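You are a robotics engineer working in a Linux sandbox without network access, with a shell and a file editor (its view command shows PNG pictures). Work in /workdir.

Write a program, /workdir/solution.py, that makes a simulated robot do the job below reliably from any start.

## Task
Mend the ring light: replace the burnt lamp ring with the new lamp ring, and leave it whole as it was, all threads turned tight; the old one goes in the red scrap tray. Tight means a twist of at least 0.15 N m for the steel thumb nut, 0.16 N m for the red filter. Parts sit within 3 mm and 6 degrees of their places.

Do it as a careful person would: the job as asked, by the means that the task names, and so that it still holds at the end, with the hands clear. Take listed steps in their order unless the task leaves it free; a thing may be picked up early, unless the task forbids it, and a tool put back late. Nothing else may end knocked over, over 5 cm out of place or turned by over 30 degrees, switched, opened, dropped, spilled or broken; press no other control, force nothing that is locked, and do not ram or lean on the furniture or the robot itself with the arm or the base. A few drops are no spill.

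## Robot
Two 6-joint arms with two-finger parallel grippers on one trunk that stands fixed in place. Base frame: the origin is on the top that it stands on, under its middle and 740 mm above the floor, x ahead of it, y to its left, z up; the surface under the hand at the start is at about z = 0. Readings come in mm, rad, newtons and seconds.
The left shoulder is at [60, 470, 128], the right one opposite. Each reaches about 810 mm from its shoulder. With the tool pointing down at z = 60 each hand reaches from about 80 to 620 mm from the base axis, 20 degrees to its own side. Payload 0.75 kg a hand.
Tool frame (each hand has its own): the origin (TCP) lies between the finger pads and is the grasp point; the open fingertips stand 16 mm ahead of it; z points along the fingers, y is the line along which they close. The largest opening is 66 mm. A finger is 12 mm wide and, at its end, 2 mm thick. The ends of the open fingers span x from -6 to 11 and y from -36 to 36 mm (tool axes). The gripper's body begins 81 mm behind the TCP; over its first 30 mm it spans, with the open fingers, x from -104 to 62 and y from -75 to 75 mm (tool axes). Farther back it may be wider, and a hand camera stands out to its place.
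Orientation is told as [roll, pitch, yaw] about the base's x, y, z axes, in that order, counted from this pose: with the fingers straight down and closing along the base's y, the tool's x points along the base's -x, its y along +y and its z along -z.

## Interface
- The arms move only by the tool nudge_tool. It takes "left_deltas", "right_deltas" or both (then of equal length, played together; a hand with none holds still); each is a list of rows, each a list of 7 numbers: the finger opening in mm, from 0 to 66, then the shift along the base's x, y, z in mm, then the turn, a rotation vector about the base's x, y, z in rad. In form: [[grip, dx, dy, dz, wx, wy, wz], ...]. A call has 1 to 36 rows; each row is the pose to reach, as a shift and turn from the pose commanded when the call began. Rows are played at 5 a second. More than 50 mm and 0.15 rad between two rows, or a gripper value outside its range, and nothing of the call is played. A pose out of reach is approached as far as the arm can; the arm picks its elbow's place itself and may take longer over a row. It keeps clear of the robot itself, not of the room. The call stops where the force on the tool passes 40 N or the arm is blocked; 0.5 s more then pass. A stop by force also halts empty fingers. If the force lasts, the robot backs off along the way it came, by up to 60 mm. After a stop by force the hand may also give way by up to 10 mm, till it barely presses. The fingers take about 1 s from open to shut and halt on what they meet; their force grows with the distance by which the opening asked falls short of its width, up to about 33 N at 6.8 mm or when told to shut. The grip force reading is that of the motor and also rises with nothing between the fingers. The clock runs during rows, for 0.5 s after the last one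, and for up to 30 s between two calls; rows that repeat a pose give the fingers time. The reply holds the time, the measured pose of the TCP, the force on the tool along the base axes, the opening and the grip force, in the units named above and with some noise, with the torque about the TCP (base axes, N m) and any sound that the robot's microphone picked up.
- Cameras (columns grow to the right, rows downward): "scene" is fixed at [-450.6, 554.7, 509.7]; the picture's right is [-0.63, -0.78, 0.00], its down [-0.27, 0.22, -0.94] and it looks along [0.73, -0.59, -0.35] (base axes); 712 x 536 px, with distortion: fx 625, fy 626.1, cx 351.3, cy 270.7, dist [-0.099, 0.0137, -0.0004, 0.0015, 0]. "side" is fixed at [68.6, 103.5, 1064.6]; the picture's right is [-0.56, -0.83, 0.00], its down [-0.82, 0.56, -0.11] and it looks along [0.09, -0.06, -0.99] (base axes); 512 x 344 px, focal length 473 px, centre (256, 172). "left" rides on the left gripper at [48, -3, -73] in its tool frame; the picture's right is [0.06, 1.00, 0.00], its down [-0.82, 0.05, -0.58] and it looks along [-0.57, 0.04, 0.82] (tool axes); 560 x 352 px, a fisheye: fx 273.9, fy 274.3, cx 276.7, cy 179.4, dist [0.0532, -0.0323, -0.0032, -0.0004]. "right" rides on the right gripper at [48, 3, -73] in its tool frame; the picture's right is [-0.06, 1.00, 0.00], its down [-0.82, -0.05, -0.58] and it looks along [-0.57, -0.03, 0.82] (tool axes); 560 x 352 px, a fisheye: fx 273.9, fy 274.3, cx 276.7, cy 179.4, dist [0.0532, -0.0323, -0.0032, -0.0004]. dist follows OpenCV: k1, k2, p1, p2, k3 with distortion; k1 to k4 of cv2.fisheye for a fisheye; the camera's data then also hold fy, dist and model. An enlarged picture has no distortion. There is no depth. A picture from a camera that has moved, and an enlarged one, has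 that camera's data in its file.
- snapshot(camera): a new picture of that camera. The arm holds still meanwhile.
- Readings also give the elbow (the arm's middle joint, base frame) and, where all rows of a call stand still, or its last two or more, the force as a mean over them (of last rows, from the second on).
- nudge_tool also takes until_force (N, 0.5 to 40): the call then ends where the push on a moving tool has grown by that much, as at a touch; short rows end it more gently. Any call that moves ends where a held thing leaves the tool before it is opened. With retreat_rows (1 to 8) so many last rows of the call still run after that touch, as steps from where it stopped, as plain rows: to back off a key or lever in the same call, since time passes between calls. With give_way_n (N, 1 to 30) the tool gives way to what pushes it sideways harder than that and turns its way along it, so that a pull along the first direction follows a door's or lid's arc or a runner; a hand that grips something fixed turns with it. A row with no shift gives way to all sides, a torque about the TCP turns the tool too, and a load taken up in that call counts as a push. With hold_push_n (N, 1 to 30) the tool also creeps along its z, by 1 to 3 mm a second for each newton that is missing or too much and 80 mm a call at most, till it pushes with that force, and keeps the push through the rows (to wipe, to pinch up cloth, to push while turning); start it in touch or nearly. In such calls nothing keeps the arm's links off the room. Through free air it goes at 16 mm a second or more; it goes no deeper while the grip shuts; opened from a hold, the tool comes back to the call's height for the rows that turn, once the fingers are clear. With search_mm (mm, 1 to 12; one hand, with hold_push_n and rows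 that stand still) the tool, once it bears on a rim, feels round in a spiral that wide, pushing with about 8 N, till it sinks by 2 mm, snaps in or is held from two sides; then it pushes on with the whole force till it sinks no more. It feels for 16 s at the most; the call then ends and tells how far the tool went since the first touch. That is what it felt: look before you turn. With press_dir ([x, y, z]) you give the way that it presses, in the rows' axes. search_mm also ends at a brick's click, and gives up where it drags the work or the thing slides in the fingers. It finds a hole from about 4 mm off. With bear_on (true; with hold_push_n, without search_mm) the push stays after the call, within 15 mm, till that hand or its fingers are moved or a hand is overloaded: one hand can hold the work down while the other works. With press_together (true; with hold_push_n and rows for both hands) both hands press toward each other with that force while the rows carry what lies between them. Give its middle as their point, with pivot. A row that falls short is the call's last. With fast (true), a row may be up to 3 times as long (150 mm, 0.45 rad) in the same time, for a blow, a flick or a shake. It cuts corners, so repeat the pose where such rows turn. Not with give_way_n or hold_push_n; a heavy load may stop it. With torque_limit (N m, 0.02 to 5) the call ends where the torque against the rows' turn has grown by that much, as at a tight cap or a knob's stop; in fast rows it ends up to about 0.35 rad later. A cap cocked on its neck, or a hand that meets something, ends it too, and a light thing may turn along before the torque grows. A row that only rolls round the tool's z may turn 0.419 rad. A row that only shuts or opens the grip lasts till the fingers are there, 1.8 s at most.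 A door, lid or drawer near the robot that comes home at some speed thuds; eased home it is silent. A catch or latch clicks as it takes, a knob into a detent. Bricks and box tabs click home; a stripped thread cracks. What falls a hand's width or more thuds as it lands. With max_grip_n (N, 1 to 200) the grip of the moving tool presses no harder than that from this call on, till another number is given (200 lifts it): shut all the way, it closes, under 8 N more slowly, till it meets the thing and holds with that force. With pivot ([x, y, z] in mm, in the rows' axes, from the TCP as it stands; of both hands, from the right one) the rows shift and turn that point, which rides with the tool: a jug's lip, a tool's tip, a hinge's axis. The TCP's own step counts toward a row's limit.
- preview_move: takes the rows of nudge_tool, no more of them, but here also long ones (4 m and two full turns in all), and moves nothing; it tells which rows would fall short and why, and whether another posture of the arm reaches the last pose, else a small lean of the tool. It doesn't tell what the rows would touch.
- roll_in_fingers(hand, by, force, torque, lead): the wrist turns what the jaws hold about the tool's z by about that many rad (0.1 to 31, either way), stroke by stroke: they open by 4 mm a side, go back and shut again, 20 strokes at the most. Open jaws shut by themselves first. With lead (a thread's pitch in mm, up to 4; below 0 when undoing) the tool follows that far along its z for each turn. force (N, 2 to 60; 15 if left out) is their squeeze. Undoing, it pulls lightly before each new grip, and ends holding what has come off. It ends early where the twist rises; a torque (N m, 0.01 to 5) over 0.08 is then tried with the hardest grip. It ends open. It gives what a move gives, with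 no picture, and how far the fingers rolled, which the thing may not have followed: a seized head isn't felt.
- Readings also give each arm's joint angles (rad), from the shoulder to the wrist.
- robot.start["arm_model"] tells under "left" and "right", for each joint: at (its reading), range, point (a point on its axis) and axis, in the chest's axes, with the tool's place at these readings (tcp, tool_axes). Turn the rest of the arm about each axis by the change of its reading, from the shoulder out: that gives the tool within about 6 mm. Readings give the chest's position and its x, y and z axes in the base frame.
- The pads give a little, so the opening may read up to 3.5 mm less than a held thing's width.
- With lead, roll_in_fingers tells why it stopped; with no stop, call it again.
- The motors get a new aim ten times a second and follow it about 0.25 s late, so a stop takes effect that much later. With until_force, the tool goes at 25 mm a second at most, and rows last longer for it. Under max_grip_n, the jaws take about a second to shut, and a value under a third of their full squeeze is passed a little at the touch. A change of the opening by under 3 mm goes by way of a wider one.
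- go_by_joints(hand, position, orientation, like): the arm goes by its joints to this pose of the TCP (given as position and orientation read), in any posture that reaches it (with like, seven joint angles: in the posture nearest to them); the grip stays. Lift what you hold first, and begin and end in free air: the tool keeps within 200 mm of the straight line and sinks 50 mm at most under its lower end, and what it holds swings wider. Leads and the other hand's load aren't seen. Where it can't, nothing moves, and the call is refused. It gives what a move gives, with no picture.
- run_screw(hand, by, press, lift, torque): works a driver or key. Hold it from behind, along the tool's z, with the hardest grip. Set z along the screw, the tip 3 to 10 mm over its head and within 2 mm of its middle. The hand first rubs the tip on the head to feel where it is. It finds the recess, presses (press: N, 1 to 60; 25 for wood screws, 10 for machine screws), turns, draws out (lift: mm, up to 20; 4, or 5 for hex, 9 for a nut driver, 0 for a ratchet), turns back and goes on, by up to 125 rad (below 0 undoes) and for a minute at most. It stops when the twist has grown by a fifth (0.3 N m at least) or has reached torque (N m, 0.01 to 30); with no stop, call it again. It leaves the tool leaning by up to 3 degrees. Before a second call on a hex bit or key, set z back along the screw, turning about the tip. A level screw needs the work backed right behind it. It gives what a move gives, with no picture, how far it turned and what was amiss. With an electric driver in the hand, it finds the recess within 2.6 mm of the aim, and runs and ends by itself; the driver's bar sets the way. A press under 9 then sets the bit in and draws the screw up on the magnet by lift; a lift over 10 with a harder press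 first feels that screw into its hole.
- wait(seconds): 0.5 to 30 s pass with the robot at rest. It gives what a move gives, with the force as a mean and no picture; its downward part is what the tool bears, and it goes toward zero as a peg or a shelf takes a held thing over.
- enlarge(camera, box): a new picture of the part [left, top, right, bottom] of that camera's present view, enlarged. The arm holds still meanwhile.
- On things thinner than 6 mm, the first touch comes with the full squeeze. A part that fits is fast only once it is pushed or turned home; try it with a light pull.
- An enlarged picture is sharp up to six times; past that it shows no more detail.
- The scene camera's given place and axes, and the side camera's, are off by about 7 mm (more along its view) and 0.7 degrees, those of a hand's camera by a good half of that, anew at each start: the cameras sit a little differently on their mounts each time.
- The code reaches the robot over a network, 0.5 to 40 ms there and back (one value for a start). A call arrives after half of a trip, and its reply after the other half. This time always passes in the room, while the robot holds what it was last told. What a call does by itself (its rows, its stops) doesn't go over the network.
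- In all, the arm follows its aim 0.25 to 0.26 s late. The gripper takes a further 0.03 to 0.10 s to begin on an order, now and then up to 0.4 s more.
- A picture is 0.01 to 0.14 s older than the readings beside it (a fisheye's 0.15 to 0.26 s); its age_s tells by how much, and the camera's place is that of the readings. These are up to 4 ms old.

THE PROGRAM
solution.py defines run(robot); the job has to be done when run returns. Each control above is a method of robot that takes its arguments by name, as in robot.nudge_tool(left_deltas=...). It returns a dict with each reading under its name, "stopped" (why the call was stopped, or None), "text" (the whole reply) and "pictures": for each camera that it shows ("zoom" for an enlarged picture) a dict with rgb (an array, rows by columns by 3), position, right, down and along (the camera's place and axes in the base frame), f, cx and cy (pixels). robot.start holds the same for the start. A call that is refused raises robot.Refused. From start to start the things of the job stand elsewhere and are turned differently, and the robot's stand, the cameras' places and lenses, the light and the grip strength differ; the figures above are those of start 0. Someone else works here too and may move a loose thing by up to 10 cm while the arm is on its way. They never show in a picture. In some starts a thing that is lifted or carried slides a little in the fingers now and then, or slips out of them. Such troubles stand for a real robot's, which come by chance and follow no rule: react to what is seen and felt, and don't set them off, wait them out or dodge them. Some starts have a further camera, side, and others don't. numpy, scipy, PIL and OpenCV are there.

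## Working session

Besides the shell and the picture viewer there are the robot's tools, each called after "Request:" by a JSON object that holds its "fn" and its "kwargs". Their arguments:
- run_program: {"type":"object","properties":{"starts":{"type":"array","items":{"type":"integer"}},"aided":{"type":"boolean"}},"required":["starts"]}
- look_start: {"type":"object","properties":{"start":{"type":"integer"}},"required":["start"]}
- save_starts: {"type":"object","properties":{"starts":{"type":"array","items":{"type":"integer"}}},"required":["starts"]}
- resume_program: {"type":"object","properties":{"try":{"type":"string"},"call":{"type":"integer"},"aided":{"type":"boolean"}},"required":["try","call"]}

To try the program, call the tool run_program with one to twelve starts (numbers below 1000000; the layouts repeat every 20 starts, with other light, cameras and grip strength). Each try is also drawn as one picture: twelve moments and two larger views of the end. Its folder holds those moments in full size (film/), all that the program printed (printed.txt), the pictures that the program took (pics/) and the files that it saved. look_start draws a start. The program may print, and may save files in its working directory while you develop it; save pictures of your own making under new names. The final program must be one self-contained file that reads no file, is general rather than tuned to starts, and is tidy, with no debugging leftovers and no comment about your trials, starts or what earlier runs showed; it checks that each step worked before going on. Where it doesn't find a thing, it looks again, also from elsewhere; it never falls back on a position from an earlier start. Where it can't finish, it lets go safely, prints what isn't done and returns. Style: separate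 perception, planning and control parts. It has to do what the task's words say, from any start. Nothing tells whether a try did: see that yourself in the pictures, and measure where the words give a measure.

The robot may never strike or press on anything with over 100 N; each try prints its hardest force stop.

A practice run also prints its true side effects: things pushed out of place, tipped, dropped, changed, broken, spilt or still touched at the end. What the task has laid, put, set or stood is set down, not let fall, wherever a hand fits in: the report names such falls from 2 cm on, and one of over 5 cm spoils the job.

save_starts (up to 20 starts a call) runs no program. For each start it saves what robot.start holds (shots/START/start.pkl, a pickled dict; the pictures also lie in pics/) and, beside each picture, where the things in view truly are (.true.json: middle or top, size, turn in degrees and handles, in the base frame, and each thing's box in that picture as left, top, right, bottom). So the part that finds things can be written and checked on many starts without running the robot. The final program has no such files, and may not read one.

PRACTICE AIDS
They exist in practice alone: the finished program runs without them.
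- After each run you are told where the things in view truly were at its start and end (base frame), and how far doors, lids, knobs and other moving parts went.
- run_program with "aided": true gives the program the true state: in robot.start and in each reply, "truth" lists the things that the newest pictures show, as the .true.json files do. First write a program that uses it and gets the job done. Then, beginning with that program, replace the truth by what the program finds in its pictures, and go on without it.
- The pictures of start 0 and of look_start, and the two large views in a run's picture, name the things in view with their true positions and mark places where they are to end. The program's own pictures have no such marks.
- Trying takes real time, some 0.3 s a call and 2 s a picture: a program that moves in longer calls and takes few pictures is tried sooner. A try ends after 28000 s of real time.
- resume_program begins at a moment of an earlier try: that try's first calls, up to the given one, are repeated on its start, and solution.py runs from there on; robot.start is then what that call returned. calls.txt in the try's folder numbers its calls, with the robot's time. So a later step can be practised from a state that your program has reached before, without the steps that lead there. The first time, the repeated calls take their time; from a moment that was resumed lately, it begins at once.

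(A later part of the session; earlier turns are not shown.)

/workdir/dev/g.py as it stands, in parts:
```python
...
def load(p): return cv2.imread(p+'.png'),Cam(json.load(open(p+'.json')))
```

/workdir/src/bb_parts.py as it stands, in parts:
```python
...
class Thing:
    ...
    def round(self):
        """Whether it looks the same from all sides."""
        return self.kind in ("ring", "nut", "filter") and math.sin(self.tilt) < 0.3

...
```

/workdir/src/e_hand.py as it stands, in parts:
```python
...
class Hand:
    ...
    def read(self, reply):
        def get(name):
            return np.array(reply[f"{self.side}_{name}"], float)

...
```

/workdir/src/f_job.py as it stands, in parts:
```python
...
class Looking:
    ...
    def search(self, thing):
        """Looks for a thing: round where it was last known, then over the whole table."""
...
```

```bash
cd /workdir; for r in 104 107 111 116; do echo $r; awk '/pick_up/{p=1} p' runs/028_start$r/log.txt | grep "STATE\|touch\| ! \|tipped find\|STOP" | sed 's/(\[[0-9]*.0, [0-9]*.0, 125.0\], -90.0, 0), //' | cut -c1-120; done; python3 - <<'E'
import pickle,numpy as np
for r in (104,111):
    L=pickle.load(open(f'/workdir/runs/028_start{r}/log.pkl','rb')); last=None
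    for l in L:
        for t in l['truth']:
            if 'leaflet' in t['name'] and t['centre']!=last: print(r,l['n'],t['centre'],t.get('size'),l['cam'][:3,3].round()); last=t['centre']
E
```

```text
104
 115  239   touch True 0.8 [-2.8  3.4  5.5]
 118  242   tipped find 1.57 [296.1 241.6   0.8]/90 fit0.66 [([300.0, 236.0, 12.0], 90.0, 90)]
 118  242  STATE 1.5707963267948966 [([300.0, 236.0, 12.0], 90.0, 90)]
 138  282   tipped find 1.57 [295.1 242.4   0.2]/92 fit0.46 [([300.0, 236.0, 12.0], 90.0, 90)]
 140  285   tipped find 1.57 [297.2 239.3   0.6]/92 fit0.54 [([300.0, 236.0, 12.0], 90.0, 90)]
 153  310   touch True 4.2 [-1.1 -0.2  5.1]
 156  313   tipped find 3.14 [118.3 167.1   2.4]/-180 fit0.52 [([128.0, 169.0, 8.0], -110.0, 180)]
 156  313  STATE 3.141592653589793 [([128.0, 169.0, 8.0], -110.0, 180)]
 176  352   tipped find 3.14 [120.3 168.2  -1.3]/-180 fit0.90 [([128.0, 169.0, 8.0], -110.0, 180)]
 178  354   tipped find 3.14 [118.9 168.   -1.1]/-180 fit0.89 [([128.0, 169.0, 8.0], -110.0, 180)]
 191  379   touch True 4.8 [-1.1  1.   6.5]
 194  381   tipped find 1.57 [283.4 238.5   2.3]/90 fit0.54 [([286.0, 238.0, 12.0], 89.0, 90)]
 194  381  STATE 1.5707963267948966 [([286.0, 238.0, 12.0], 89.0, 90)]
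 213  417   tipped find 1.57 [280.8 242.8  -0.7]/89 fit0.52 [([286.0, 238.0, 12.0], 89.0, 90)]
 216  420   tipped find 1.57 [282.5 242.7   0.3]/89 fit0.60 [([286.0, 238.0, 12.0], 89.0, 90)]
 229  445   touch False 6.4 [-1.6  4.4  5.8]
 238  463   touch True 4.4 [-3.3 -1.6  4.9]
 241  466  STATE 0.0 [([328.0, 226.0, 8.0], 15.0, 0)]
 278  530   touch True 0.5 [ 1.   3.5 10.4]
 281  532   tipped find 0.79 [119.3 170.7   1.9]/144 fit0.71 [([127.0, 170.0, 11.0], 85.0, 45)]
 281  532  STATE 0.7853981633974483 [([127.0, 170.0, 11.0], 85.0, 45)]
 300  565   tipped find 0.79 [120.3 171.    1.9]/145 fit0.58 [([127.0, 170.0, 11.0], 85.0, 45)]
 302  567   tipped find 0.79 [119.7 171.    2.2]/145 fit0.66 [([127.0, 170.0, 11.0], 85.0, 45)]
 309  577   STOPPED stopped in row 8 (left hand): the held thing left the tool; the commanded pose is now the  [-1.0, 2.
 309  577   ! move stopped in row 8 (left hand): the held thing left the tool; the commanded pose is now the measured on
107
 117  236   touch True 1.2 [ 0.5 -0.2  4.7]
 120  239   tipped find 1.57 [237.3 129.7   2.1]/136 fit0.61 [([251.0, 137.0, 12.0], -45.0, 90)]
 120  239  STATE 1.5707963267948966 [([251.0, 137.0, 12.0], -45.0, 90)]
 139  275   tipped find 1.57 [237.2 130.9   0.6]/139 fit0.42 [([251.0, 137.0, 12.0], -45.0, 90)]
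 141  277   tipped find 1.57 [239.7 129.8   0. ]/137 fit0.51 [([251.0, 137.0, 12.0], -45.0, 90)]
 154  300   touch True 3.1 [-1.4  1.5  6.5]
 157  303   tipped find 3.14 [251.4 150.6   0.9]/-179 fit0.51 [([268.0, 160.0, 8.0], -45.0, 180)]
 157  303  STATE 3.141592653589793 [([268.0, 160.0, 8.0], -45.0, 180)]
 176  340   tipped find 3.14 [253.7 150.5  -0.8]/-179 fit0.91 [([268.0, 160.0, 8.0], -45.0, 180)]
 178  342   tipped find 3.14 [252.6 149.6  -0.5]/-179 fit0.93 [([268.0, 160.0, 8.0], -45.0, 180)]
 192  365   touch True 2.9 [-0.7  2.1  9.8]
 195  368   tipped find 1.57 [233.1 129.3   1.9]/-44 fit0.55 [([252.0, 142.0, 12.0], -44.0, 90)]
 195  368  STATE 1.5707963267948966 [([252.0, 142.0, 12.0], -44.0, 90)]
 214  404   tipped find 1.57 [230.8 128.8   0. ]/-43 fit0.01 [([320.0, 147.0, 12.0], -108.0, 90)]
 216  406   tipped find 1.57 [233.9 124.2  -0. ]/-44 fit0.01 [([320.0, 147.0, 12.0], -108.0, 90)]
 219  409   tipped find 1.57 [233.2 122.9  -0.1]/-43 fit0.00 [([320.0, 147.0, 12.0], -108.0, 90)]
 221  411   tipped find 1.57 [237.8 119.5  -0. ]/-47 fit0.01 [([320.0, 147.0, 12.0], -108.0, 90)]
 224  414   tipped find 1.57 [237.2 119.5   0. ]/-48 fit0.00 [([320.0, 147.0, 12.0], -108.0, 90)]
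 227  417   tipped find 1.57 [239. 118.  -0.]/-44 fit0.01 [([320.0, 147.0, 12.0], -108.0, 90)]
 231  423  ! pick_up the fingers missed the left thumb nut
111
 132  255   touch True -0.4 [1.6 0.8 7.5]
 135  258   tipped find 1.57 [376.2 252.5   0.7]/88 fit0.63 [([370.0, 245.0, 12.0], -90.0, 90)]
 135  258  STATE 1.5707963267948966 [([370.0, 245.0, 12.0], -90.0, 90)]
 158  302   tipped find 1.57 [377.3 251.9   0.2]/90 fit0.50 [([370.0, 245.0, 12.0], -90.0, 90)]
 161  306   tipped find 1.57 [377.2 252.4  -0.5]/90 fit0.53 [([370.0, 245.0, 12.0], -90.0, 90)]
 176  332   touch True 2.5 [-0.5 -0.4  4.6]
 179  334   tipped find 3.14 [290.7 229.3   1.2]/179 fit0.46 []
 179  334  STATE 3.141592653589793 []
 200  375   tipped find 3.14 [290.2 229.6  -1.3]/179 fit0.89 []
 204  379   tipped find 3.14 [291.4 228.8  -1.3]/179 fit0.90 []
 225  416   touch True 0.2 [-3.2  0.6  7.5]
 228  418   tipped find 1.57 [374.6 246.7   1.1]/87 fit0.47 [([368.0, 242.0, 12.0], 89.0, 90)]
 228  418  STATE 1.5707963267948966 [([368.0, 242.0, 12.0], 89.0, 90)]
 249  457   tipped find 1.57 [373.1 247.3   0.2]/89 fit0.36 [([368.0, 242.0, 12.0], 89.0, 90)]
 252  460   tipped find 1.57 [372.2 248.8  -1.7]/87 fit0.41 [([368.0, 242.0, 12.0], 89.0, 90)]
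 274  492   touch True -0.6 [-1.  1.  7.]
 277  494  STATE 0.0 [([290.0, 223.0, 8.0], -77.0, 0)]
 327  570   touch True 1.8 [-1.1  1.1  5.9]
 330  573   tipped find 0.79 [291.9 223.8   1.8]/121 fit0.60 [([288.0, 216.0, 11.0], -43.0, 44)]
 330  573  STATE 0.7853981633974483 [([288.0, 216.0, 11.0], -43.0, 44)]
 353  610   tipped find 0.79 [291.4 223.    1.4]/120 fit0.55 [([288.0, 216.0, 11.0], -43.0, 44)]
 356  614   tipped find 0.79 [292.3 224.    1.1]/120 fit0.58 [([288.0, 216.0, 11.0], -43.0, 44)]
 372  640   touch True 2.2 [-2.6  1.9  5. ]
 375  642  STATE 0.0 [([289.0, 224.0, 8.0], -179.0, 0)]
116
 116  235   touch True 2.5 [-1.1  1.9  5.9]
 119  237   tipped find 1.57 [195.1 161.8   3.5]/137 fit0.61 [([200.0, 174.0, 12.0], -44.0, 90)]
 119  237  STATE 1.5707963267948966 [([200.0, 174.0, 12.0], -44.0, 90)]
 138  273   tipped find 1.57 [190.3 160.4   0.9]/138 fit0.34 [([200.0, 174.0, 12.0], -44.0, 90)]
 141  277   tipped find 1.57 [188.6 160.9   0.9]/139 fit0.35 [([200.0, 174.0, 12.0], -44.0, 90)]
 154  300   touch True 5.1 [-2.8  3.1  8.4]
 157  302   tipped find 3.14 [211.6 169.4   4.1]/-179 fit0.46 [([219.0, 184.0, 8.0], -16.0, 180)]
 157  302  STATE 3.141592653589793 [([219.0, 184.0, 8.0], -16.0, 180)]
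 177  340   tipped find 3.14 [208.3 168.6  -0.7]/-179 fit0.90 [([219.0, 184.0, 8.0], -16.0, 180)]
 179  342   tipped find 3.14 [208.1 168.6  -0.6]/-179 fit0.92 [([219.0, 184.0, 8.0], -16.0, 180)]
 192  363   touch True 3.4 [-0.3  1.8  7.7]
 195  366   tipped find 1.57 [191.6 159.1   2. ]/-41 fit0.55 [([202.0, 177.0, 12.0], -44.0, 90)]
 195  366  STATE 1.5707963267948966 [([202.0, 177.0, 12.0], -44.0, 90)]
 214  402   tipped find 1.57 [189.1 160.5  -0.5]/-42 fit0.45 [([202.0, 177.0, 12.0], -44.0, 90)]
 216  404   tipped find 1.57 [189.  160.3  -0.8]/-43 fit0.40 [([202.0, 177.0, 12.0], -44.0, 90)]
 229  426   touch True 4.1 [-3.9  2.8  7.8]
 232  429  STATE 0.0 [([219.0, 188.0, 8.0], -43.0, 0)]
 262  482   ! check_grip the left thumb nut is not in the fingers
104 5 [507.0, 2.0, 133.0] [420.0, 193.0, 265.0] [159. 133. 357.]
104 220 [509.0, 1.0, 133.0] [420.0, 193.0, 265.0] [292. 237. 141.]
111 7 [607.0, 148.0, 133.0] [420.0, 193.0, 265.0] [303. 158. 300.]
111 258 [611.0, 147.0, 133.0] [420.0, 193.0, 265.0] [384. 244. 136.]
```

```bash
cd /workdir; python3 - <<'E'
import re,glob,numpy as np
for d in sorted(glob.glob('runs/02[78]_start*')):
    L=open(d+'/log.txt').read().split('\n')
    for i,l in enumerate(L):
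        if ' touch ' in l:
            g=[k for k in range(i) if ' grip ' in L[k]][-1]; tv=[k for k in range(g) if ' travel ' in L[k]][-1]
            tr=[eval(x) for x in re.findall(r'\(\[.*?\)',L[g])]; tr=[t for t in tr if t[0][2]<100]
            if not tr: continue
            miss=float(re.search(r'\]/-?\d+ \[(.*?)\]',L[tv])[1].split()[2]); z0=62-miss
            z1=float(re.findall(r'\[(.*?)\]',L[i-1])[1].split()[2]); tilt=tr[0][2]; t=np.radians(tilt)
            rest=max(r*np.sin(t)+(7.9-z)*np.cos(t) for r,z in ((7.3,0),(11.5,4.3),(11.5,15.8)))
            print(d[9:],l.split()[0],L[tv].split(']')[-1],'tilt',tilt,'nut above rest at touch %.1f'%(tr[0][0][2]-(z0-z1)-rest),l.split('touch')[1])
E
tail -12 runs/028_start116/log.txt | cut -c1-170
```

```text
start10 89   tilt 1 nut above rest at touch 0.3  True 3.2 [0.4 3.4 7.6]
start10 112  lean 0.77 tilt 79 nut above rest at touch -0.5  True 1.0 [-0.4  2.6  5.6]
start10 163  lean 0.78 tilt 11 nut above rest at touch -1.5  True -0.3 [-0.5  4.7  9.3]
start10 212  lean 0.33 tilt 54 nut above rest at touch -1.2  True -0.1 [-0.5 -1.3  4.7]
start10 261  lean 0.28 tilt 5 nut above rest at touch -0.9  True 2.4 [-0.2  1.9  4.6]
start10 310  lean 0.77 tilt 79 nut above rest at touch 0.0  True 0.2 [0.  2.  6.1]
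start3 97   tilt 1 nut above rest at touch -1.0  True 2.3 [1.5 1.1 9.1]
start3 121  lean 0.77 tilt 79 nut above rest at touch -0.9  True 1.3 [-2.2 -3.5  7.4]
start104 91   tilt 1 nut above rest at touch -1.4  True 2.7 [-0.8  3.2  6. ]
start104 115  lean 0.77 tilt 79 nut above rest at touch 0.6  True 0.8 [-2.8  3.4  5.5]
start104 153  lean 0.77 tilt 168 nut above rest at touch 1.5  True 4.2 [-1.1 -0.2  5.1]
start104 191  lean 0.78 tilt 102 nut above rest at touch -1.0  True 4.8 [-1.1  1.   6.5]
start104 229  lean 0.78 tilt 8 nut above rest at touch -1.0  False 6.4 [-1.6  4.4  5.8]
start104 238  lean 0.78 tilt 8 nut above rest at touch 0.1  True 4.4 [-3.3 -1.6  4.9]
start104 278  lean 0.20 tilt 45 nut above rest at touch -0.8  True 0.5 [ 1.   3.5 10.4]
start107 95   tilt 0 nut above rest at touch -0.2  True 3.1 [0.5 0.  5.7]
start107 117  lean 0.77 tilt 79 nut above rest at touch -0.1  True 1.2 [ 0.5 -0.2  4.7]
start107 154  lean 0.77 tilt 169 nut above rest at touch 3.4  True 3.1 [-1.4  1.5  6.5]
start107 192  lean 0.78 tilt 100 nut above rest at touch 0.2  True 2.9 [-0.7  2.1  9.8]
start111 104   tilt 0 nut above rest at touch -0.5  True 2.2 [-0.8  0.7 11.3]
start111 132  lean 0.77 tilt 79 nut above rest at touch 0.8  True -0.4 [1.6 0.8 7.5]
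start111 176  lean 0.77 tilt 168 nut above rest at touch -0.1  True 2.5 [-0.5 -0.4  4.6]
start111 225  lean 0.78 tilt 99 nut above rest at touch -1.4  True 0.2 [-3.2  0.6  7.5]
start111 274  lean 0.78 tilt 11 nut above rest at touch -0.3  True -0.6 [-1.  1.  7.]
start111 327  lean 0.20 tilt 47 nut above rest at touch -0.8  True 1.8 [-1.1  1.1  5.9]
start111 372  lean 0.14 tilt 3 nut above rest at touch -0.4  True 2.2 [-2.6  1.9  5. ]
start116 95   tilt 0 nut above rest at touch -1.0  True 4.0 [-0.6  2.   9.7]
start116 116  lean 0.77 tilt 78 nut above rest at touch -1.1  True 2.5 [-1.1  1.9  5.9]
start116 154  lean 0.77 tilt 168 nut above rest at touch -1.2  True 5.1 [-2.8  3.1  8.4]
start116 192  lean 0.78 tilt 101 nut above rest at touch -0.7  True 3.4 [-0.3  1.8  7.7]
start116 229  lean 0.78 tilt 11 nut above rest at touch -2.2  True 4.1 [-3.9  2.8  7.8]
 251  466   find left thumb nut [208.4 172.3   0. ]/2 [([219.0, 188.0, 8.0], -43.0, 0), ([260.0, -13.0, 125.0], -90.0, 0)]
 253  469   travel left [200.9 167.8  40.8]/-149 [ 0.4 -0.1  1.1] lean 0.60
 254  469   find left thumb nut [207.2 172.5   0. ]/2 [([219.0, 188.0, 8.0], -43.0, 0), ([260.0, -13.0, 125.0], -90.0, 0)]
 255  471   settle 1.2 True [-0.3  0.3  0.2]
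 257  473   push [ 0.7  1.5 -0.2] [199.3 166.   52.5] yaw -149 w 22.3 F [ 0.6 -1.7  0.6] tw -0.03
 258  473   grip [ -0.  -17.9 178.2   0.    2.1  -4.4] w 22.3 at [214.5 175.1  36.3] [([218.0, 187.0, 43.0], -43.0, 0), ([260.0, -13.0, 125.0], -90.0, 0)]
 258  473  > park left [left]
 259  479   travel left [211.1 122.2 170. ]/-89 [ 1.2 -1.8  0.7] lean 0.20
 261  482   travel left [210.  169.2  62. ]/-89 [ 0.4  2.7 -0. ] lean 0.20
 262  482   ! check_grip the left thumb nut is not in the fingers
 262  482  Trouble('the left thumb nut is not in the fingers')
 262  482  cpu 57.178798378
```

```bash
cd /workdir; wc -l src/*.py dev/*.py | tail -80; cat mk.sh; ls runs | tail -30
```

```text
   165 src/a_geometry.py
   142 src/b_shapes.py
   138 src/bb_parts.py
   217 src/c_vision.py
   202 src/d_find.py
   184 src/dd_plan.py
   268 src/e_hand.py
   603 src/f_job.py
   106 dev/dbg.py
    28 dev/dims0.py
    29 dev/e1.py
    66 dev/e2.py
    23 dev/e3.py
    63 dev/e4.py
    13 dev/e5.py
     7 dev/e6.py
    17 dev/e7.py
     5 dev/e8.py
    33 dev/e9.py
   123 dev/e_hand_v1.py
     5 dev/ed.py
   157 dev/ef.py
     1 dev/full.py
    23 dev/g.py
    96 dev/h1.py
    30 dev/lib.py
    19 dev/m0.py
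    16 dev/pics.py
     8 dev/res.py
     9 dev/rolls.py
    10 dev/show.py
    11 dev/slides.py
     4 dev/sum.py
    29 dev/t1.py
     5 dev/t10.py
    44 dev/t11.py
    14 dev/t12.py
     9 dev/t13.py
    14 dev/t14.py
    50 dev/t2.py
    21 dev/t20.py
    11 dev/t21.py
    16 dev/t22.py
    24 dev/t23.py
    27 dev/t24.py
    29 dev/t25.py
    14 dev/t26.py
    13 dev/t27.py
    16 dev/t28.py
    19 dev/t29.py
    23 dev/t3.py
    19 dev/t30.py
    10 dev/t31.py
    13 dev/t32.py
    28 dev/t33.py
     8 dev/t34.py
     8 dev/t35.py
    12 dev/t36.py
    31 dev/t37.py
    27 dev/t38.py
    14 dev/t39.py
    14 dev/t4.py
    17 dev/t40.py
    17 dev/t41.py
    16 dev/t42.py
    14 dev/t43.py
    13 dev/t44.py
    13 dev/t45.py
    10 dev/t46.py
    14 dev/t5.py
    32 dev/t6.py
    36 dev/t7.py
    18 dev/t8.py
    15 dev/t9.py
  3598 total
cd /workdir; if [ -n "$1" ]; then cat src/*.py dev/dbg.py dev/$1.py > solution.py; else cat src/*.py > solution.py; fi; python3 -m py_compile solution.py
024_start46
024_start60
024_start62
024_start77
024_start80
024_start81
024_start82
024_start83
024_start84
024_start85
025_start83
025_start86
025_start87
025_start88
025_start89
025_start90
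025_start91
025_start92
025_start93
025_start94
025_start95
025_start96
026_start10
026_start3
027_start10
027_start3
028_start104
028_start107
028_start111
028_start116
```

```bash
cd /workdir; cat src/a_geometry.py src/b_shapes.py
```

```text
"""Mend the ring light: take it apart, swap the lamp ring, and put it together again.

Lengths are in mm, angles in rad, poses are 4 x 4 matrices. The file has five parts: geometry,
the shapes of things, perception, planning, and control (one hand, then the job itself).
"""
import math
from contextlib import suppress
from dataclasses import dataclass, replace
from functools import lru_cache

import cv2
import numpy as np
from scipy import ndimage
from scipy.optimize import least_squares
from scipy.spatial import ConvexHull
from scipy.spatial.transform import Rotation

# ======================================================================================
# Geometry
# ======================================================================================

DOWN = np.diag([-1.0, 1.0, -1.0])
UP = np.array([0.0, 0.0, 1.0])


class Trouble(Exception):
    """A step could not be done."""


def turn(vector):
    return cv2.Rodrigues(np.array(vector, float))[0]


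def turn_vector(R):
    return Rotation.from_matrix(R).as_rotvec()


def pose(R=None, p=(0, 0, 0)):
    T = np.eye(4)
    T[:3, 3] = p
    if R is not None:
        T[:3, :3] = R
    return T


def shift(x, y, z):
    return pose(None, (x, y, z))


def standing(p, yaw=0.0):
    """The pose of a thing that stands upright at p."""
    return pose(turn([0, 0, yaw]), p)


def pointing_down(p, yaw):
    """The pose of a tool at p with its fingers straight down."""
    return pose(turn([0, 0, yaw]) @ DOWN, p)


def at_height(T, z):
    return shift(0, 0, z - T[2, 3]) @ T


def inv(T):
    return pose(T[:3, :3].T, -T[:3, :3].T @ T[:3, 3])


def apply(T, points):
    return np.asarray(points, float) @ T[:3, :3].T + T[:3, 3]


def twist(x, pivot=(0, 0, 0)):
    """The pose that turns by x[:3] about a pivot and shifts by x[3:]."""
    R = turn(x[:3])
    return pose(R, pivot - R @ pivot + x[3:])


def gap(A, B, pivot=(0, 0, 0)):
    """The x for which B = A @ twist(x, pivot)."""
    E = inv(A) @ B
    return np.r_[turn_vector(E[:3, :3]), apply(E, pivot) - pivot]


def apart(A, B):
    """The distance between two poses, seen from above."""
    return np.linalg.norm((A - B)[:2, 3])


def spread(degrees, mm):
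    """Standard deviations for the six parts of a twist."""
    return np.r_[np.radians(degrees) * np.ones(3), mm * np.ones(3)]


def wrap(angle, period=2 * math.pi):
    return (angle + period / 2) % period - period / 2


def yaw_of(T):
    """The turn about the vertical of an upright thing or of a tool that points down."""
    return math.atan2(-T[0, 1], T[1, 1])


def tilt_of(T):
    """The angle between the vertical and the z axis, whether that points up or down."""
    return math.acos(min(abs(T[2, 2]), 1))


def orthonormal(columns):
    u, _, vt = np.linalg.svd(np.array(columns, float).T)
    return u @ vt


def heading(angle):
    return np.array([math.cos(angle), math.sin(angle), 0.0])


class Kinematics:
    """One arm's six joints, as the robot describes them."""

    JOINTS = [0, 1, 3, 4, 5, 6]

    def __init__(self, start, side):
        model = start["arm_model"][side]
        chest = pose(orthonormal(start["chest axes"]), start["chest position"])
        self.rest = np.array(model["at"])[self.JOINTS]
        self.limits = np.array(model["range"])[self.JOINTS]
        self.points = apply(chest, np.array(model["point"])[self.JOINTS])
        axes = np.array(model["axis"])[self.JOINTS] @ chest[:3, :3].T
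        self.axes = axes / np.linalg.norm(axes, axis=1, keepdims=True)
        self.tool = chest @ pose(orthonormal(model["tool_axes"]), model["tcp"])
        self.shoulder, elbow, wrist = self.points[[1, 2, 4]]
        self.span = np.linalg.norm(elbow - self.shoulder) + np.linalg.norm(wrist - elbow)
        self.hand_length = np.linalg.norm(self.tool[:3, 3] - wrist)
        self.clockwise = np.eye(6)[5] * np.sign(self.axes[5] @ self.tool[:3, 2])

    def chain(self, q):
        T, axes, points = np.eye(4), [], []
        for axis, point, angle in zip(self.axes, self.points, q - self.rest):
            axes.append(T[:3, :3] @ axis)
            points.append(apply(T, point))
            R = turn(axis * angle)
            T = T @ pose(R, point - R @ point)
        return T @ self.tool, np.array(axes), np.array(points)

    def forward(self, q):
        return self.chain(q)[0]

    def lever(self, q):
        """How far the wrist stands out from the shoulder, seen from above."""
        return np.linalg.norm((self.chain(q)[2][4] - self.shoulder)[:2])

    def inverse(self, T, q):
        """The joint angles near q that bring the tool to T, or as near to it as the arm gets."""
        q = np.array(q, float)
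        for _ in range(25):
            F, axes, points = self.chain(q)
            J = np.r_[axes.T * 200, np.cross(axes, F[:3, 3] - points).T]
            error = np.r_[turn_vector(T[:3, :3] @ F[:3, :3].T) * 200, T[:3, 3] - F[:3, 3]]
            step = np.linalg.solve(J.T @ J + 4 * np.eye(6), J.T @ error)
            q += step * min(1, 0.3 / max(abs(step).max(), 1e-9))
            if abs(step).max() < 2e-5:
                break
        return q


# ======================================================================================
# Shapes
# ======================================================================================

def circle(centre, radius, count):
    """Points on a circle and the tangents there."""
    a = np.arange(count) * 2 * math.pi / count
    return np.array(centre) + radius * np.c_[np.cos(a), np.sin(a)], np.c_[-np.sin(a), np.cos(a)]


def lifted(points, z):
    return np.c_[points, np.full(len(points), z)]


class Prism:
    """A convex solid with upright sides; bores are (x, y, radius). Its edges count by weight."""

    def __init__(self, outline, z0, z1, bores=(), weight=1.0, foot=True):
        self.outline = np.array(outline, float)
        self.z0, self.z1, self.bores, self.weight, self.foot = z0, z1, bores, weight, foot
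        sides = np.roll(self.outline, -1, 0) - self.outline
        self.lengths = np.linalg.norm(sides, axis=1)
        self.tangents = sides / self.lengths[:, None]
        self.normals = np.c_[self.tangents[:, 1], -self.tangents[:, 0]]
        walls = np.c_[lifted(self.normals, 0), -(self.normals * self.outline).sum(1)]
        self.planes = np.r_[walls, [[0, 0, 1, -z1], [0, 0, -1, z0]]]

    def rim(self, step):
        counts = np.maximum(1, np.round(self.lengths / step)).astype(int)
        side = np.repeat(np.arange(len(counts)), counts)
        along = np.concatenate([(np.arange(n) + 0.5) / n for n in counts]) * self.lengths[side]
        return self.outline[side] + self.tangents[side] * along[:, None], self.tangents[side]

    def flanks(self, eye):
        facing = ((eye[:2] - self.outline) * self.normals).sum(1) > 0
        return self.outline[facing != np.roll(facing, 1)]

    def edges(self, eye, step):
        """Points on the edges that face an eye, and the edges' directions there."""
        rim, tangents = self.rim(step)
        facing = ((eye[:2] - rim) * np.c_[tangents[:, 1], -tangents[:, 0]]).sum(1) > 0
        found = []
        for z, face_seen, wanted in ((self.z1, eye[2] > self.z1, True),
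                                     (self.z0, eye[2] < self.z0, self.foot or eye[2] < self.z0)):
            seen = (facing | face_seen) & wanted
            found.append((lifted(rim[seen], z), lifted(tangents[seen], 0)))
            for x, y, radius in self.bores if face_seen else ():
                points, along = circle((x, y), radius, max(14, int(2 * math.pi * radius / step)))
                found.append((lifted(points, z), lifted(along, 0)))
        heights = np.arange(self.z0 + step / 2, self.z1 - step / 4, step)
        for corner in self.flanks(eye):
            found.append((np.c_[np.tile(corner, (len(heights), 1)), heights],
                          np.tile(UP, (len(heights), 1))))
        return tuple(np.concatenate(column) for column in zip(*found))


class Round(Prism):
    """An upright cylinder."""

    def __init__(self, radius, z0, z1, at=(0, 0), bore=0, **options):
        self.centre, self.radius = np.array(at, float), radius
        bores = [(*at, bore)] if bore else ()
        super().__init__(circle(at, radius, 18)[0], z0, z1, bores, **options)

    def rim(self, step):
        return circle(self.centre, self.radius, max(10, int(2 * math.pi * self.radius / step)))

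    def flanks(self, eye):
        towards = eye[:2] - self.centre
        distance = np.linalg.norm(towards)
        if distance <= self.radius:
            return []
        a = math.atan2(towards[1], towards[0]) + np.array([-1, 1]) * math.acos(self.radius / distance)
        return self.centre + self.radius * np.c_[np.cos(a), np.sin(a)]


class Wire:
    """Straight edges that hide nothing."""

    weight = 1.0
    planes = np.array([[0.0, 0.0, 0.0, 1.0]])

    def __init__(self, segments):
        self.segments = np.array(segments, float)

    def edges(self, eye, step):
        points, directions = [], []
        for a, b in self.segments:
            length = np.linalg.norm(b - a)
            along = np.linspace(0.1, 0.9, max(4, int(2 * length / step)))
            points.append(a + (b - a) * along[:, None])
            directions.append(np.tile((b - a) / length, (len(along), 1)))
        return np.concatenate(points), np.concatenate(directions)


class Moved:
    """A solid that is given another pose within its thing's frame."""

    def __init__(self, solid, T):
        self.solid, self.T = solid, T
        self.weight, self.planes = solid.weight, solid.planes @ inv(T)

    def edges(self, eye, step):
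        points, directions = self.solid.edges(apply(inv(self.T), eye), step)
        return apply(self.T, points), directions @ self.T[:3, :3].T


def block(half_x, half_y, z0, z1, **options):
    corners = [(half_x, -half_y), (half_x, half_y), (-half_x, half_y), (-half_x, -half_y)]
    return Prism(corners, z0, z1, **options)


def lozenge(z0, z1, **options):
    """The outline that the lamp clamp and the shelf under the rings share."""
    half = [(26, -14), (26, 14), (10, 52.9), (-10, 52.9)]
    return Prism(half + [(-x, -y) for x, y in half], z0, z1, **options)


# The gripper, in its tool frame.
TIP = 16.0              # the fingertips stand this far ahead of the TCP
WIDEST = 66.0


def finger_edges(width):
    """The edges of the two fingers that the hand's camera sees in outline."""
    edges = [[(8.5, -0.18, 16), (-1.4, -0.18, 16.1)],
             [(-1.6, -0.15, 15.7), (-14.5, 3.43, -19.6)],
             [(8.63, 1.9, 15.1), (15.8, 17.37, -20.4)]]
    return [Wire([[(x, side * (width / 2 + y), z) for x, y, z in edge]
                  for edge in edges for side in (1, -1)])]


def finger_hulls(width):
    """The bounding planes of each finger, a little generous."""
    levels = ((17, (-3.5, 10.5), (-0.8, 3)), (-45, (-27, 25), (3, 30)), (-80, (-33, 37), (3, 30)))
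    hulls = []
    for side in (1, -1):
        corners = [(x, side * (width / 2 + y), z) for z, xs, ys in levels for x in xs for y in ys]
        hulls.append(np.unique(ConvexHull(corners).equations.round(6), axis=0))
    return hulls
```

```bash
cd /workdir; cat src/bb_parts.py
```

```text
@lru_cache(maxsize=None)
def gripper_points(opening):
    """Points that fill the gripper, in sheets at rising heights above the fingertips."""
    inner = opening / 2
    sheets = [(h - 8, -2.5 - 0.36 * h, 9 + 0.27 * h, inner, inner + min(2 + 0.43 * h, 30))
              for h in range(8, 100, 8)]
    sheets += [(h, 30, 64, 0, 30) for h in (84, 98, 112)]
    sheets += [(h, *box) for h in (95, 111) for box in ((-37, 37, 0, 77), (-104, -30, 0, 50))]
    sheets += [(h, -104, 80, 0, 77) for h in (128, 150)] + [(h, -50, 50, 0, 50) for h in (185, 220, 255)]
    return np.array([(x, side * y, TIP - h) for h, x0, x1, y0, y1 in sheets for side in (1, -1)
                     for x in np.linspace(x0, x1, 2 + int((x1 - x0) / 8))
                     for y in np.linspace(y0, y1, 2 + int((y1 - y0) / 8))])


# The robot's own mast, in the base frame.
MAST = [Round(56, 0, 62), Round(37, 0, 104), Round(26, 0, 150, (-7, 0)), Round(30, 0, 500, (-28, 0))]

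# The ring light, with its origin on the table under the barrel and its posts along y.
POST_Y = 43.0
BARREL_TOP = 126.0
STUD_TOP = 130.0
LEAD = 1.0 / (2 * math.pi)      # the threads' advance for each radian
FRAME = [block(44.3, 59.4, 0, 8), block(22.1, 22.1, 7, 57, weight=0.5, foot=False),
         block(19.7, 35.6, 7, 34.6, weight=0.5, foot=False), lozenge(57, 62),
         Round(12.3, 62, 124.3, weight=0.7, foot=False)]
FRAME += [Round(5.9, 62, 109, (0, y), foot=False) for y in (-POST_Y, POST_Y)]
FRAME += [Round(2.9, 109, 128, (0, y), foot=False) for y in (-POST_Y, POST_Y)]
FRAME += [Round(4.15, 7, 8.5, (x, y), foot=False) for x in (-33.1, 33.1) for y in (-48.1, 48.1)]

# The scrap tray, with its long sides along y.
TRAY_INSIDE = (45.0, 55.0)
TRAY_FLOOR = 4.0

# A thumb nut: the height of its head's middle, and the tilts at which it can lie still.
NUT_MIDDLE = 10.3
NUT_RESTS = (0.0, math.pi / 4, math.pi / 2, math.pi)


def tipped(tilt):
    """The pose of a nut that is tipped about x and touches the table, with its head over the origin."""
    height = max(radius * math.sin(tilt) + (NUT_MIDDLE - z) * math.cos(tilt)
                 for radius, z in ((7.6, 0), (11.5, 5.2), (11.5, 15), (10.9, 15.8)))
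    return pose(turn([tilt, 0, 0]), UP * height) @ shift(0, 0, -NUT_MIDDLE)


@dataclass(eq=False)
class Thing:
    """A part of the light, or the tray. Its origin is the middle of its underside."""

    name: str
    kind: str               # "ring", "clamp", "nut", "filter" or "tray"
    colour: str
    width: float            # along its x, between the faces that the fingers hold
    height: float
    hold: float = 0.0       # the height of the fingertips above its underside when it is held
    seat: tuple = None      # its place in the light's frame
    bore: float = 0.0       # the radius of the hole in its top
    thread: float = 0.0     # the lift at which its thread begins
    lift: float = 0.0       # how far above its seat it sits while it is on the light
    place: np.ndarray = None    # its pose while it lies loose
    lost_at: np.ndarray = None  # where it was last known to be, while its place is not known
    fallen: bool = False        # whether it has fallen since it was last held upright
    tilt: float = 0.0           # how far a nut lies tipped over; its place stays upright beneath it

    @property
    def threaded(self):
        return self.thread > 0

    @property
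    def round(self):
        """Whether it looks the same from all sides."""
        return self.kind in ("ring", "nut", "filter") and math.sin(self.tilt) < 0.3

    @property
    def entry(self):
        """The lift at which it comes free of the barrel or the studs."""
        return (STUD_TOP if self.kind in ("clamp", "nut") else BARREL_TOP) - self.seat[2]

    def solids(self, x=0.0, y=0.0, z=0.0, foot=True, clamp_weight=1.0):
        top = z + self.height
        if self.kind == "clamp":
            bores = [(0, 0, self.bore), (0, POST_Y, 4.4), (0, -POST_Y, 4.4)]
            return [lozenge(z, top, bores=bores, weight=clamp_weight)]
        if self.kind == "tray":
            return [block(*np.add(TRAY_INSIDE, 4.5), z, top)]
        if self.kind == "nut":
            head = [Round(11.5, z + 5.2, top - 0.8, (x, y), weight=0.5),
                    Round(10.9, top - 0.8, top, (x, y), self.bore, foot=False)]
            hub = Round(7.6, 0, 5.2, bore=self.bore)
            return [Moved(solid, tipped(self.tilt)) for solid in (*head, hub)] if self.tilt else head
        return [Round(self.width / 2, z, top, (x, y), self.bore, foot=foot)]

    def grasp(self, spinning=False, lean=0.0):
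        """Its pose in the frame of a tool that holds it mid-pad, or on its axis to spin it.

        A leaning tool has its camera's side raised, away from what stands close by.
        """
        fingertips = pose(turn([0, -lean, 0]), (0.7 if spinning or lean else 2.8, 0, TIP))
        return fingertips @ pose(DOWN @ turn(UP * math.pi / 2), (0, 0, self.hold))

    def grasps(self):
        """The ways to hold it as it lies, from the best one on."""
        if not self.tilt:
            return [self.grasp(lean=lean) for lean in (0.0, 0.26, 0.4, 0.52)]
        height = max(apply(tipped(self.tilt), UP * NUT_MIDDLE)[2], 9)
        return [pose(turn([0, -lean, 0]), (3, 0, TIP - 5))
                @ pose(DOWN @ turn(UP * side * math.pi / 2), (0, 0, height))
                for side in (1, -1) for lean in (0.6, 0.3, 0.0)[::side]]

    def tip_up(self, grip):
        """Turns a tipped nut toward upright, by leaning the tool that holds it over to its camera's side.

        Returns the grip that sets it down so.
        """
        held = grip @ tipped(self.tilt)
        if grip[0, 1] > 0:
            self.tilt = max(self.tilt - tilt_of(grip) - 0.78, 0.05)
        return held @ inv(tipped(self.tilt))


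def list_parts():
    """The light's parts from the bottom up."""
    return [Thing("burnt lamp ring", "ring", "brown", 51.4, 12, 4, (0, 0, 62), 13.4),
            Thing("reflector ring", "ring", "gold", 51.4, 12, 3.5, (0, 0, 76), 15.3),
            Thing("diffuser ring", "ring", "white", 51.4, 10, 3, (0, 0, 88), 13.4),
            Thing("polariser ring", "ring", "blue", 51.4, 10, 3, (0, 0, 98), 13.4),
            Thing("lamp clamp", "clamp", "black", 52, 8, 2.5, (0, 0, 109), 13.8),
            Thing("left thumb nut", "nut", "steel", 22.8, 15.8, 3, (0, POST_Y, 117), 4.0, 6.1),
            Thing("right thumb nut", "nut", "steel", 22.8, 15.8, 3, (0, -POST_Y, 117), 4.0, 6.1),
            Thing("red filter", "filter", "red", 34.7, 14.1, 3, (0, 0, 117), 0.0, 2.0)]


def light_solids(mounted):
    """The light with these parts on it. The clamp has play on the studs, so its edges tell little."""
    return FRAME + [solid for part in mounted for solid in
                    part.solids(*(part.seat + UP * part.lift), foot=False, clamp_weight=0.15)]
```

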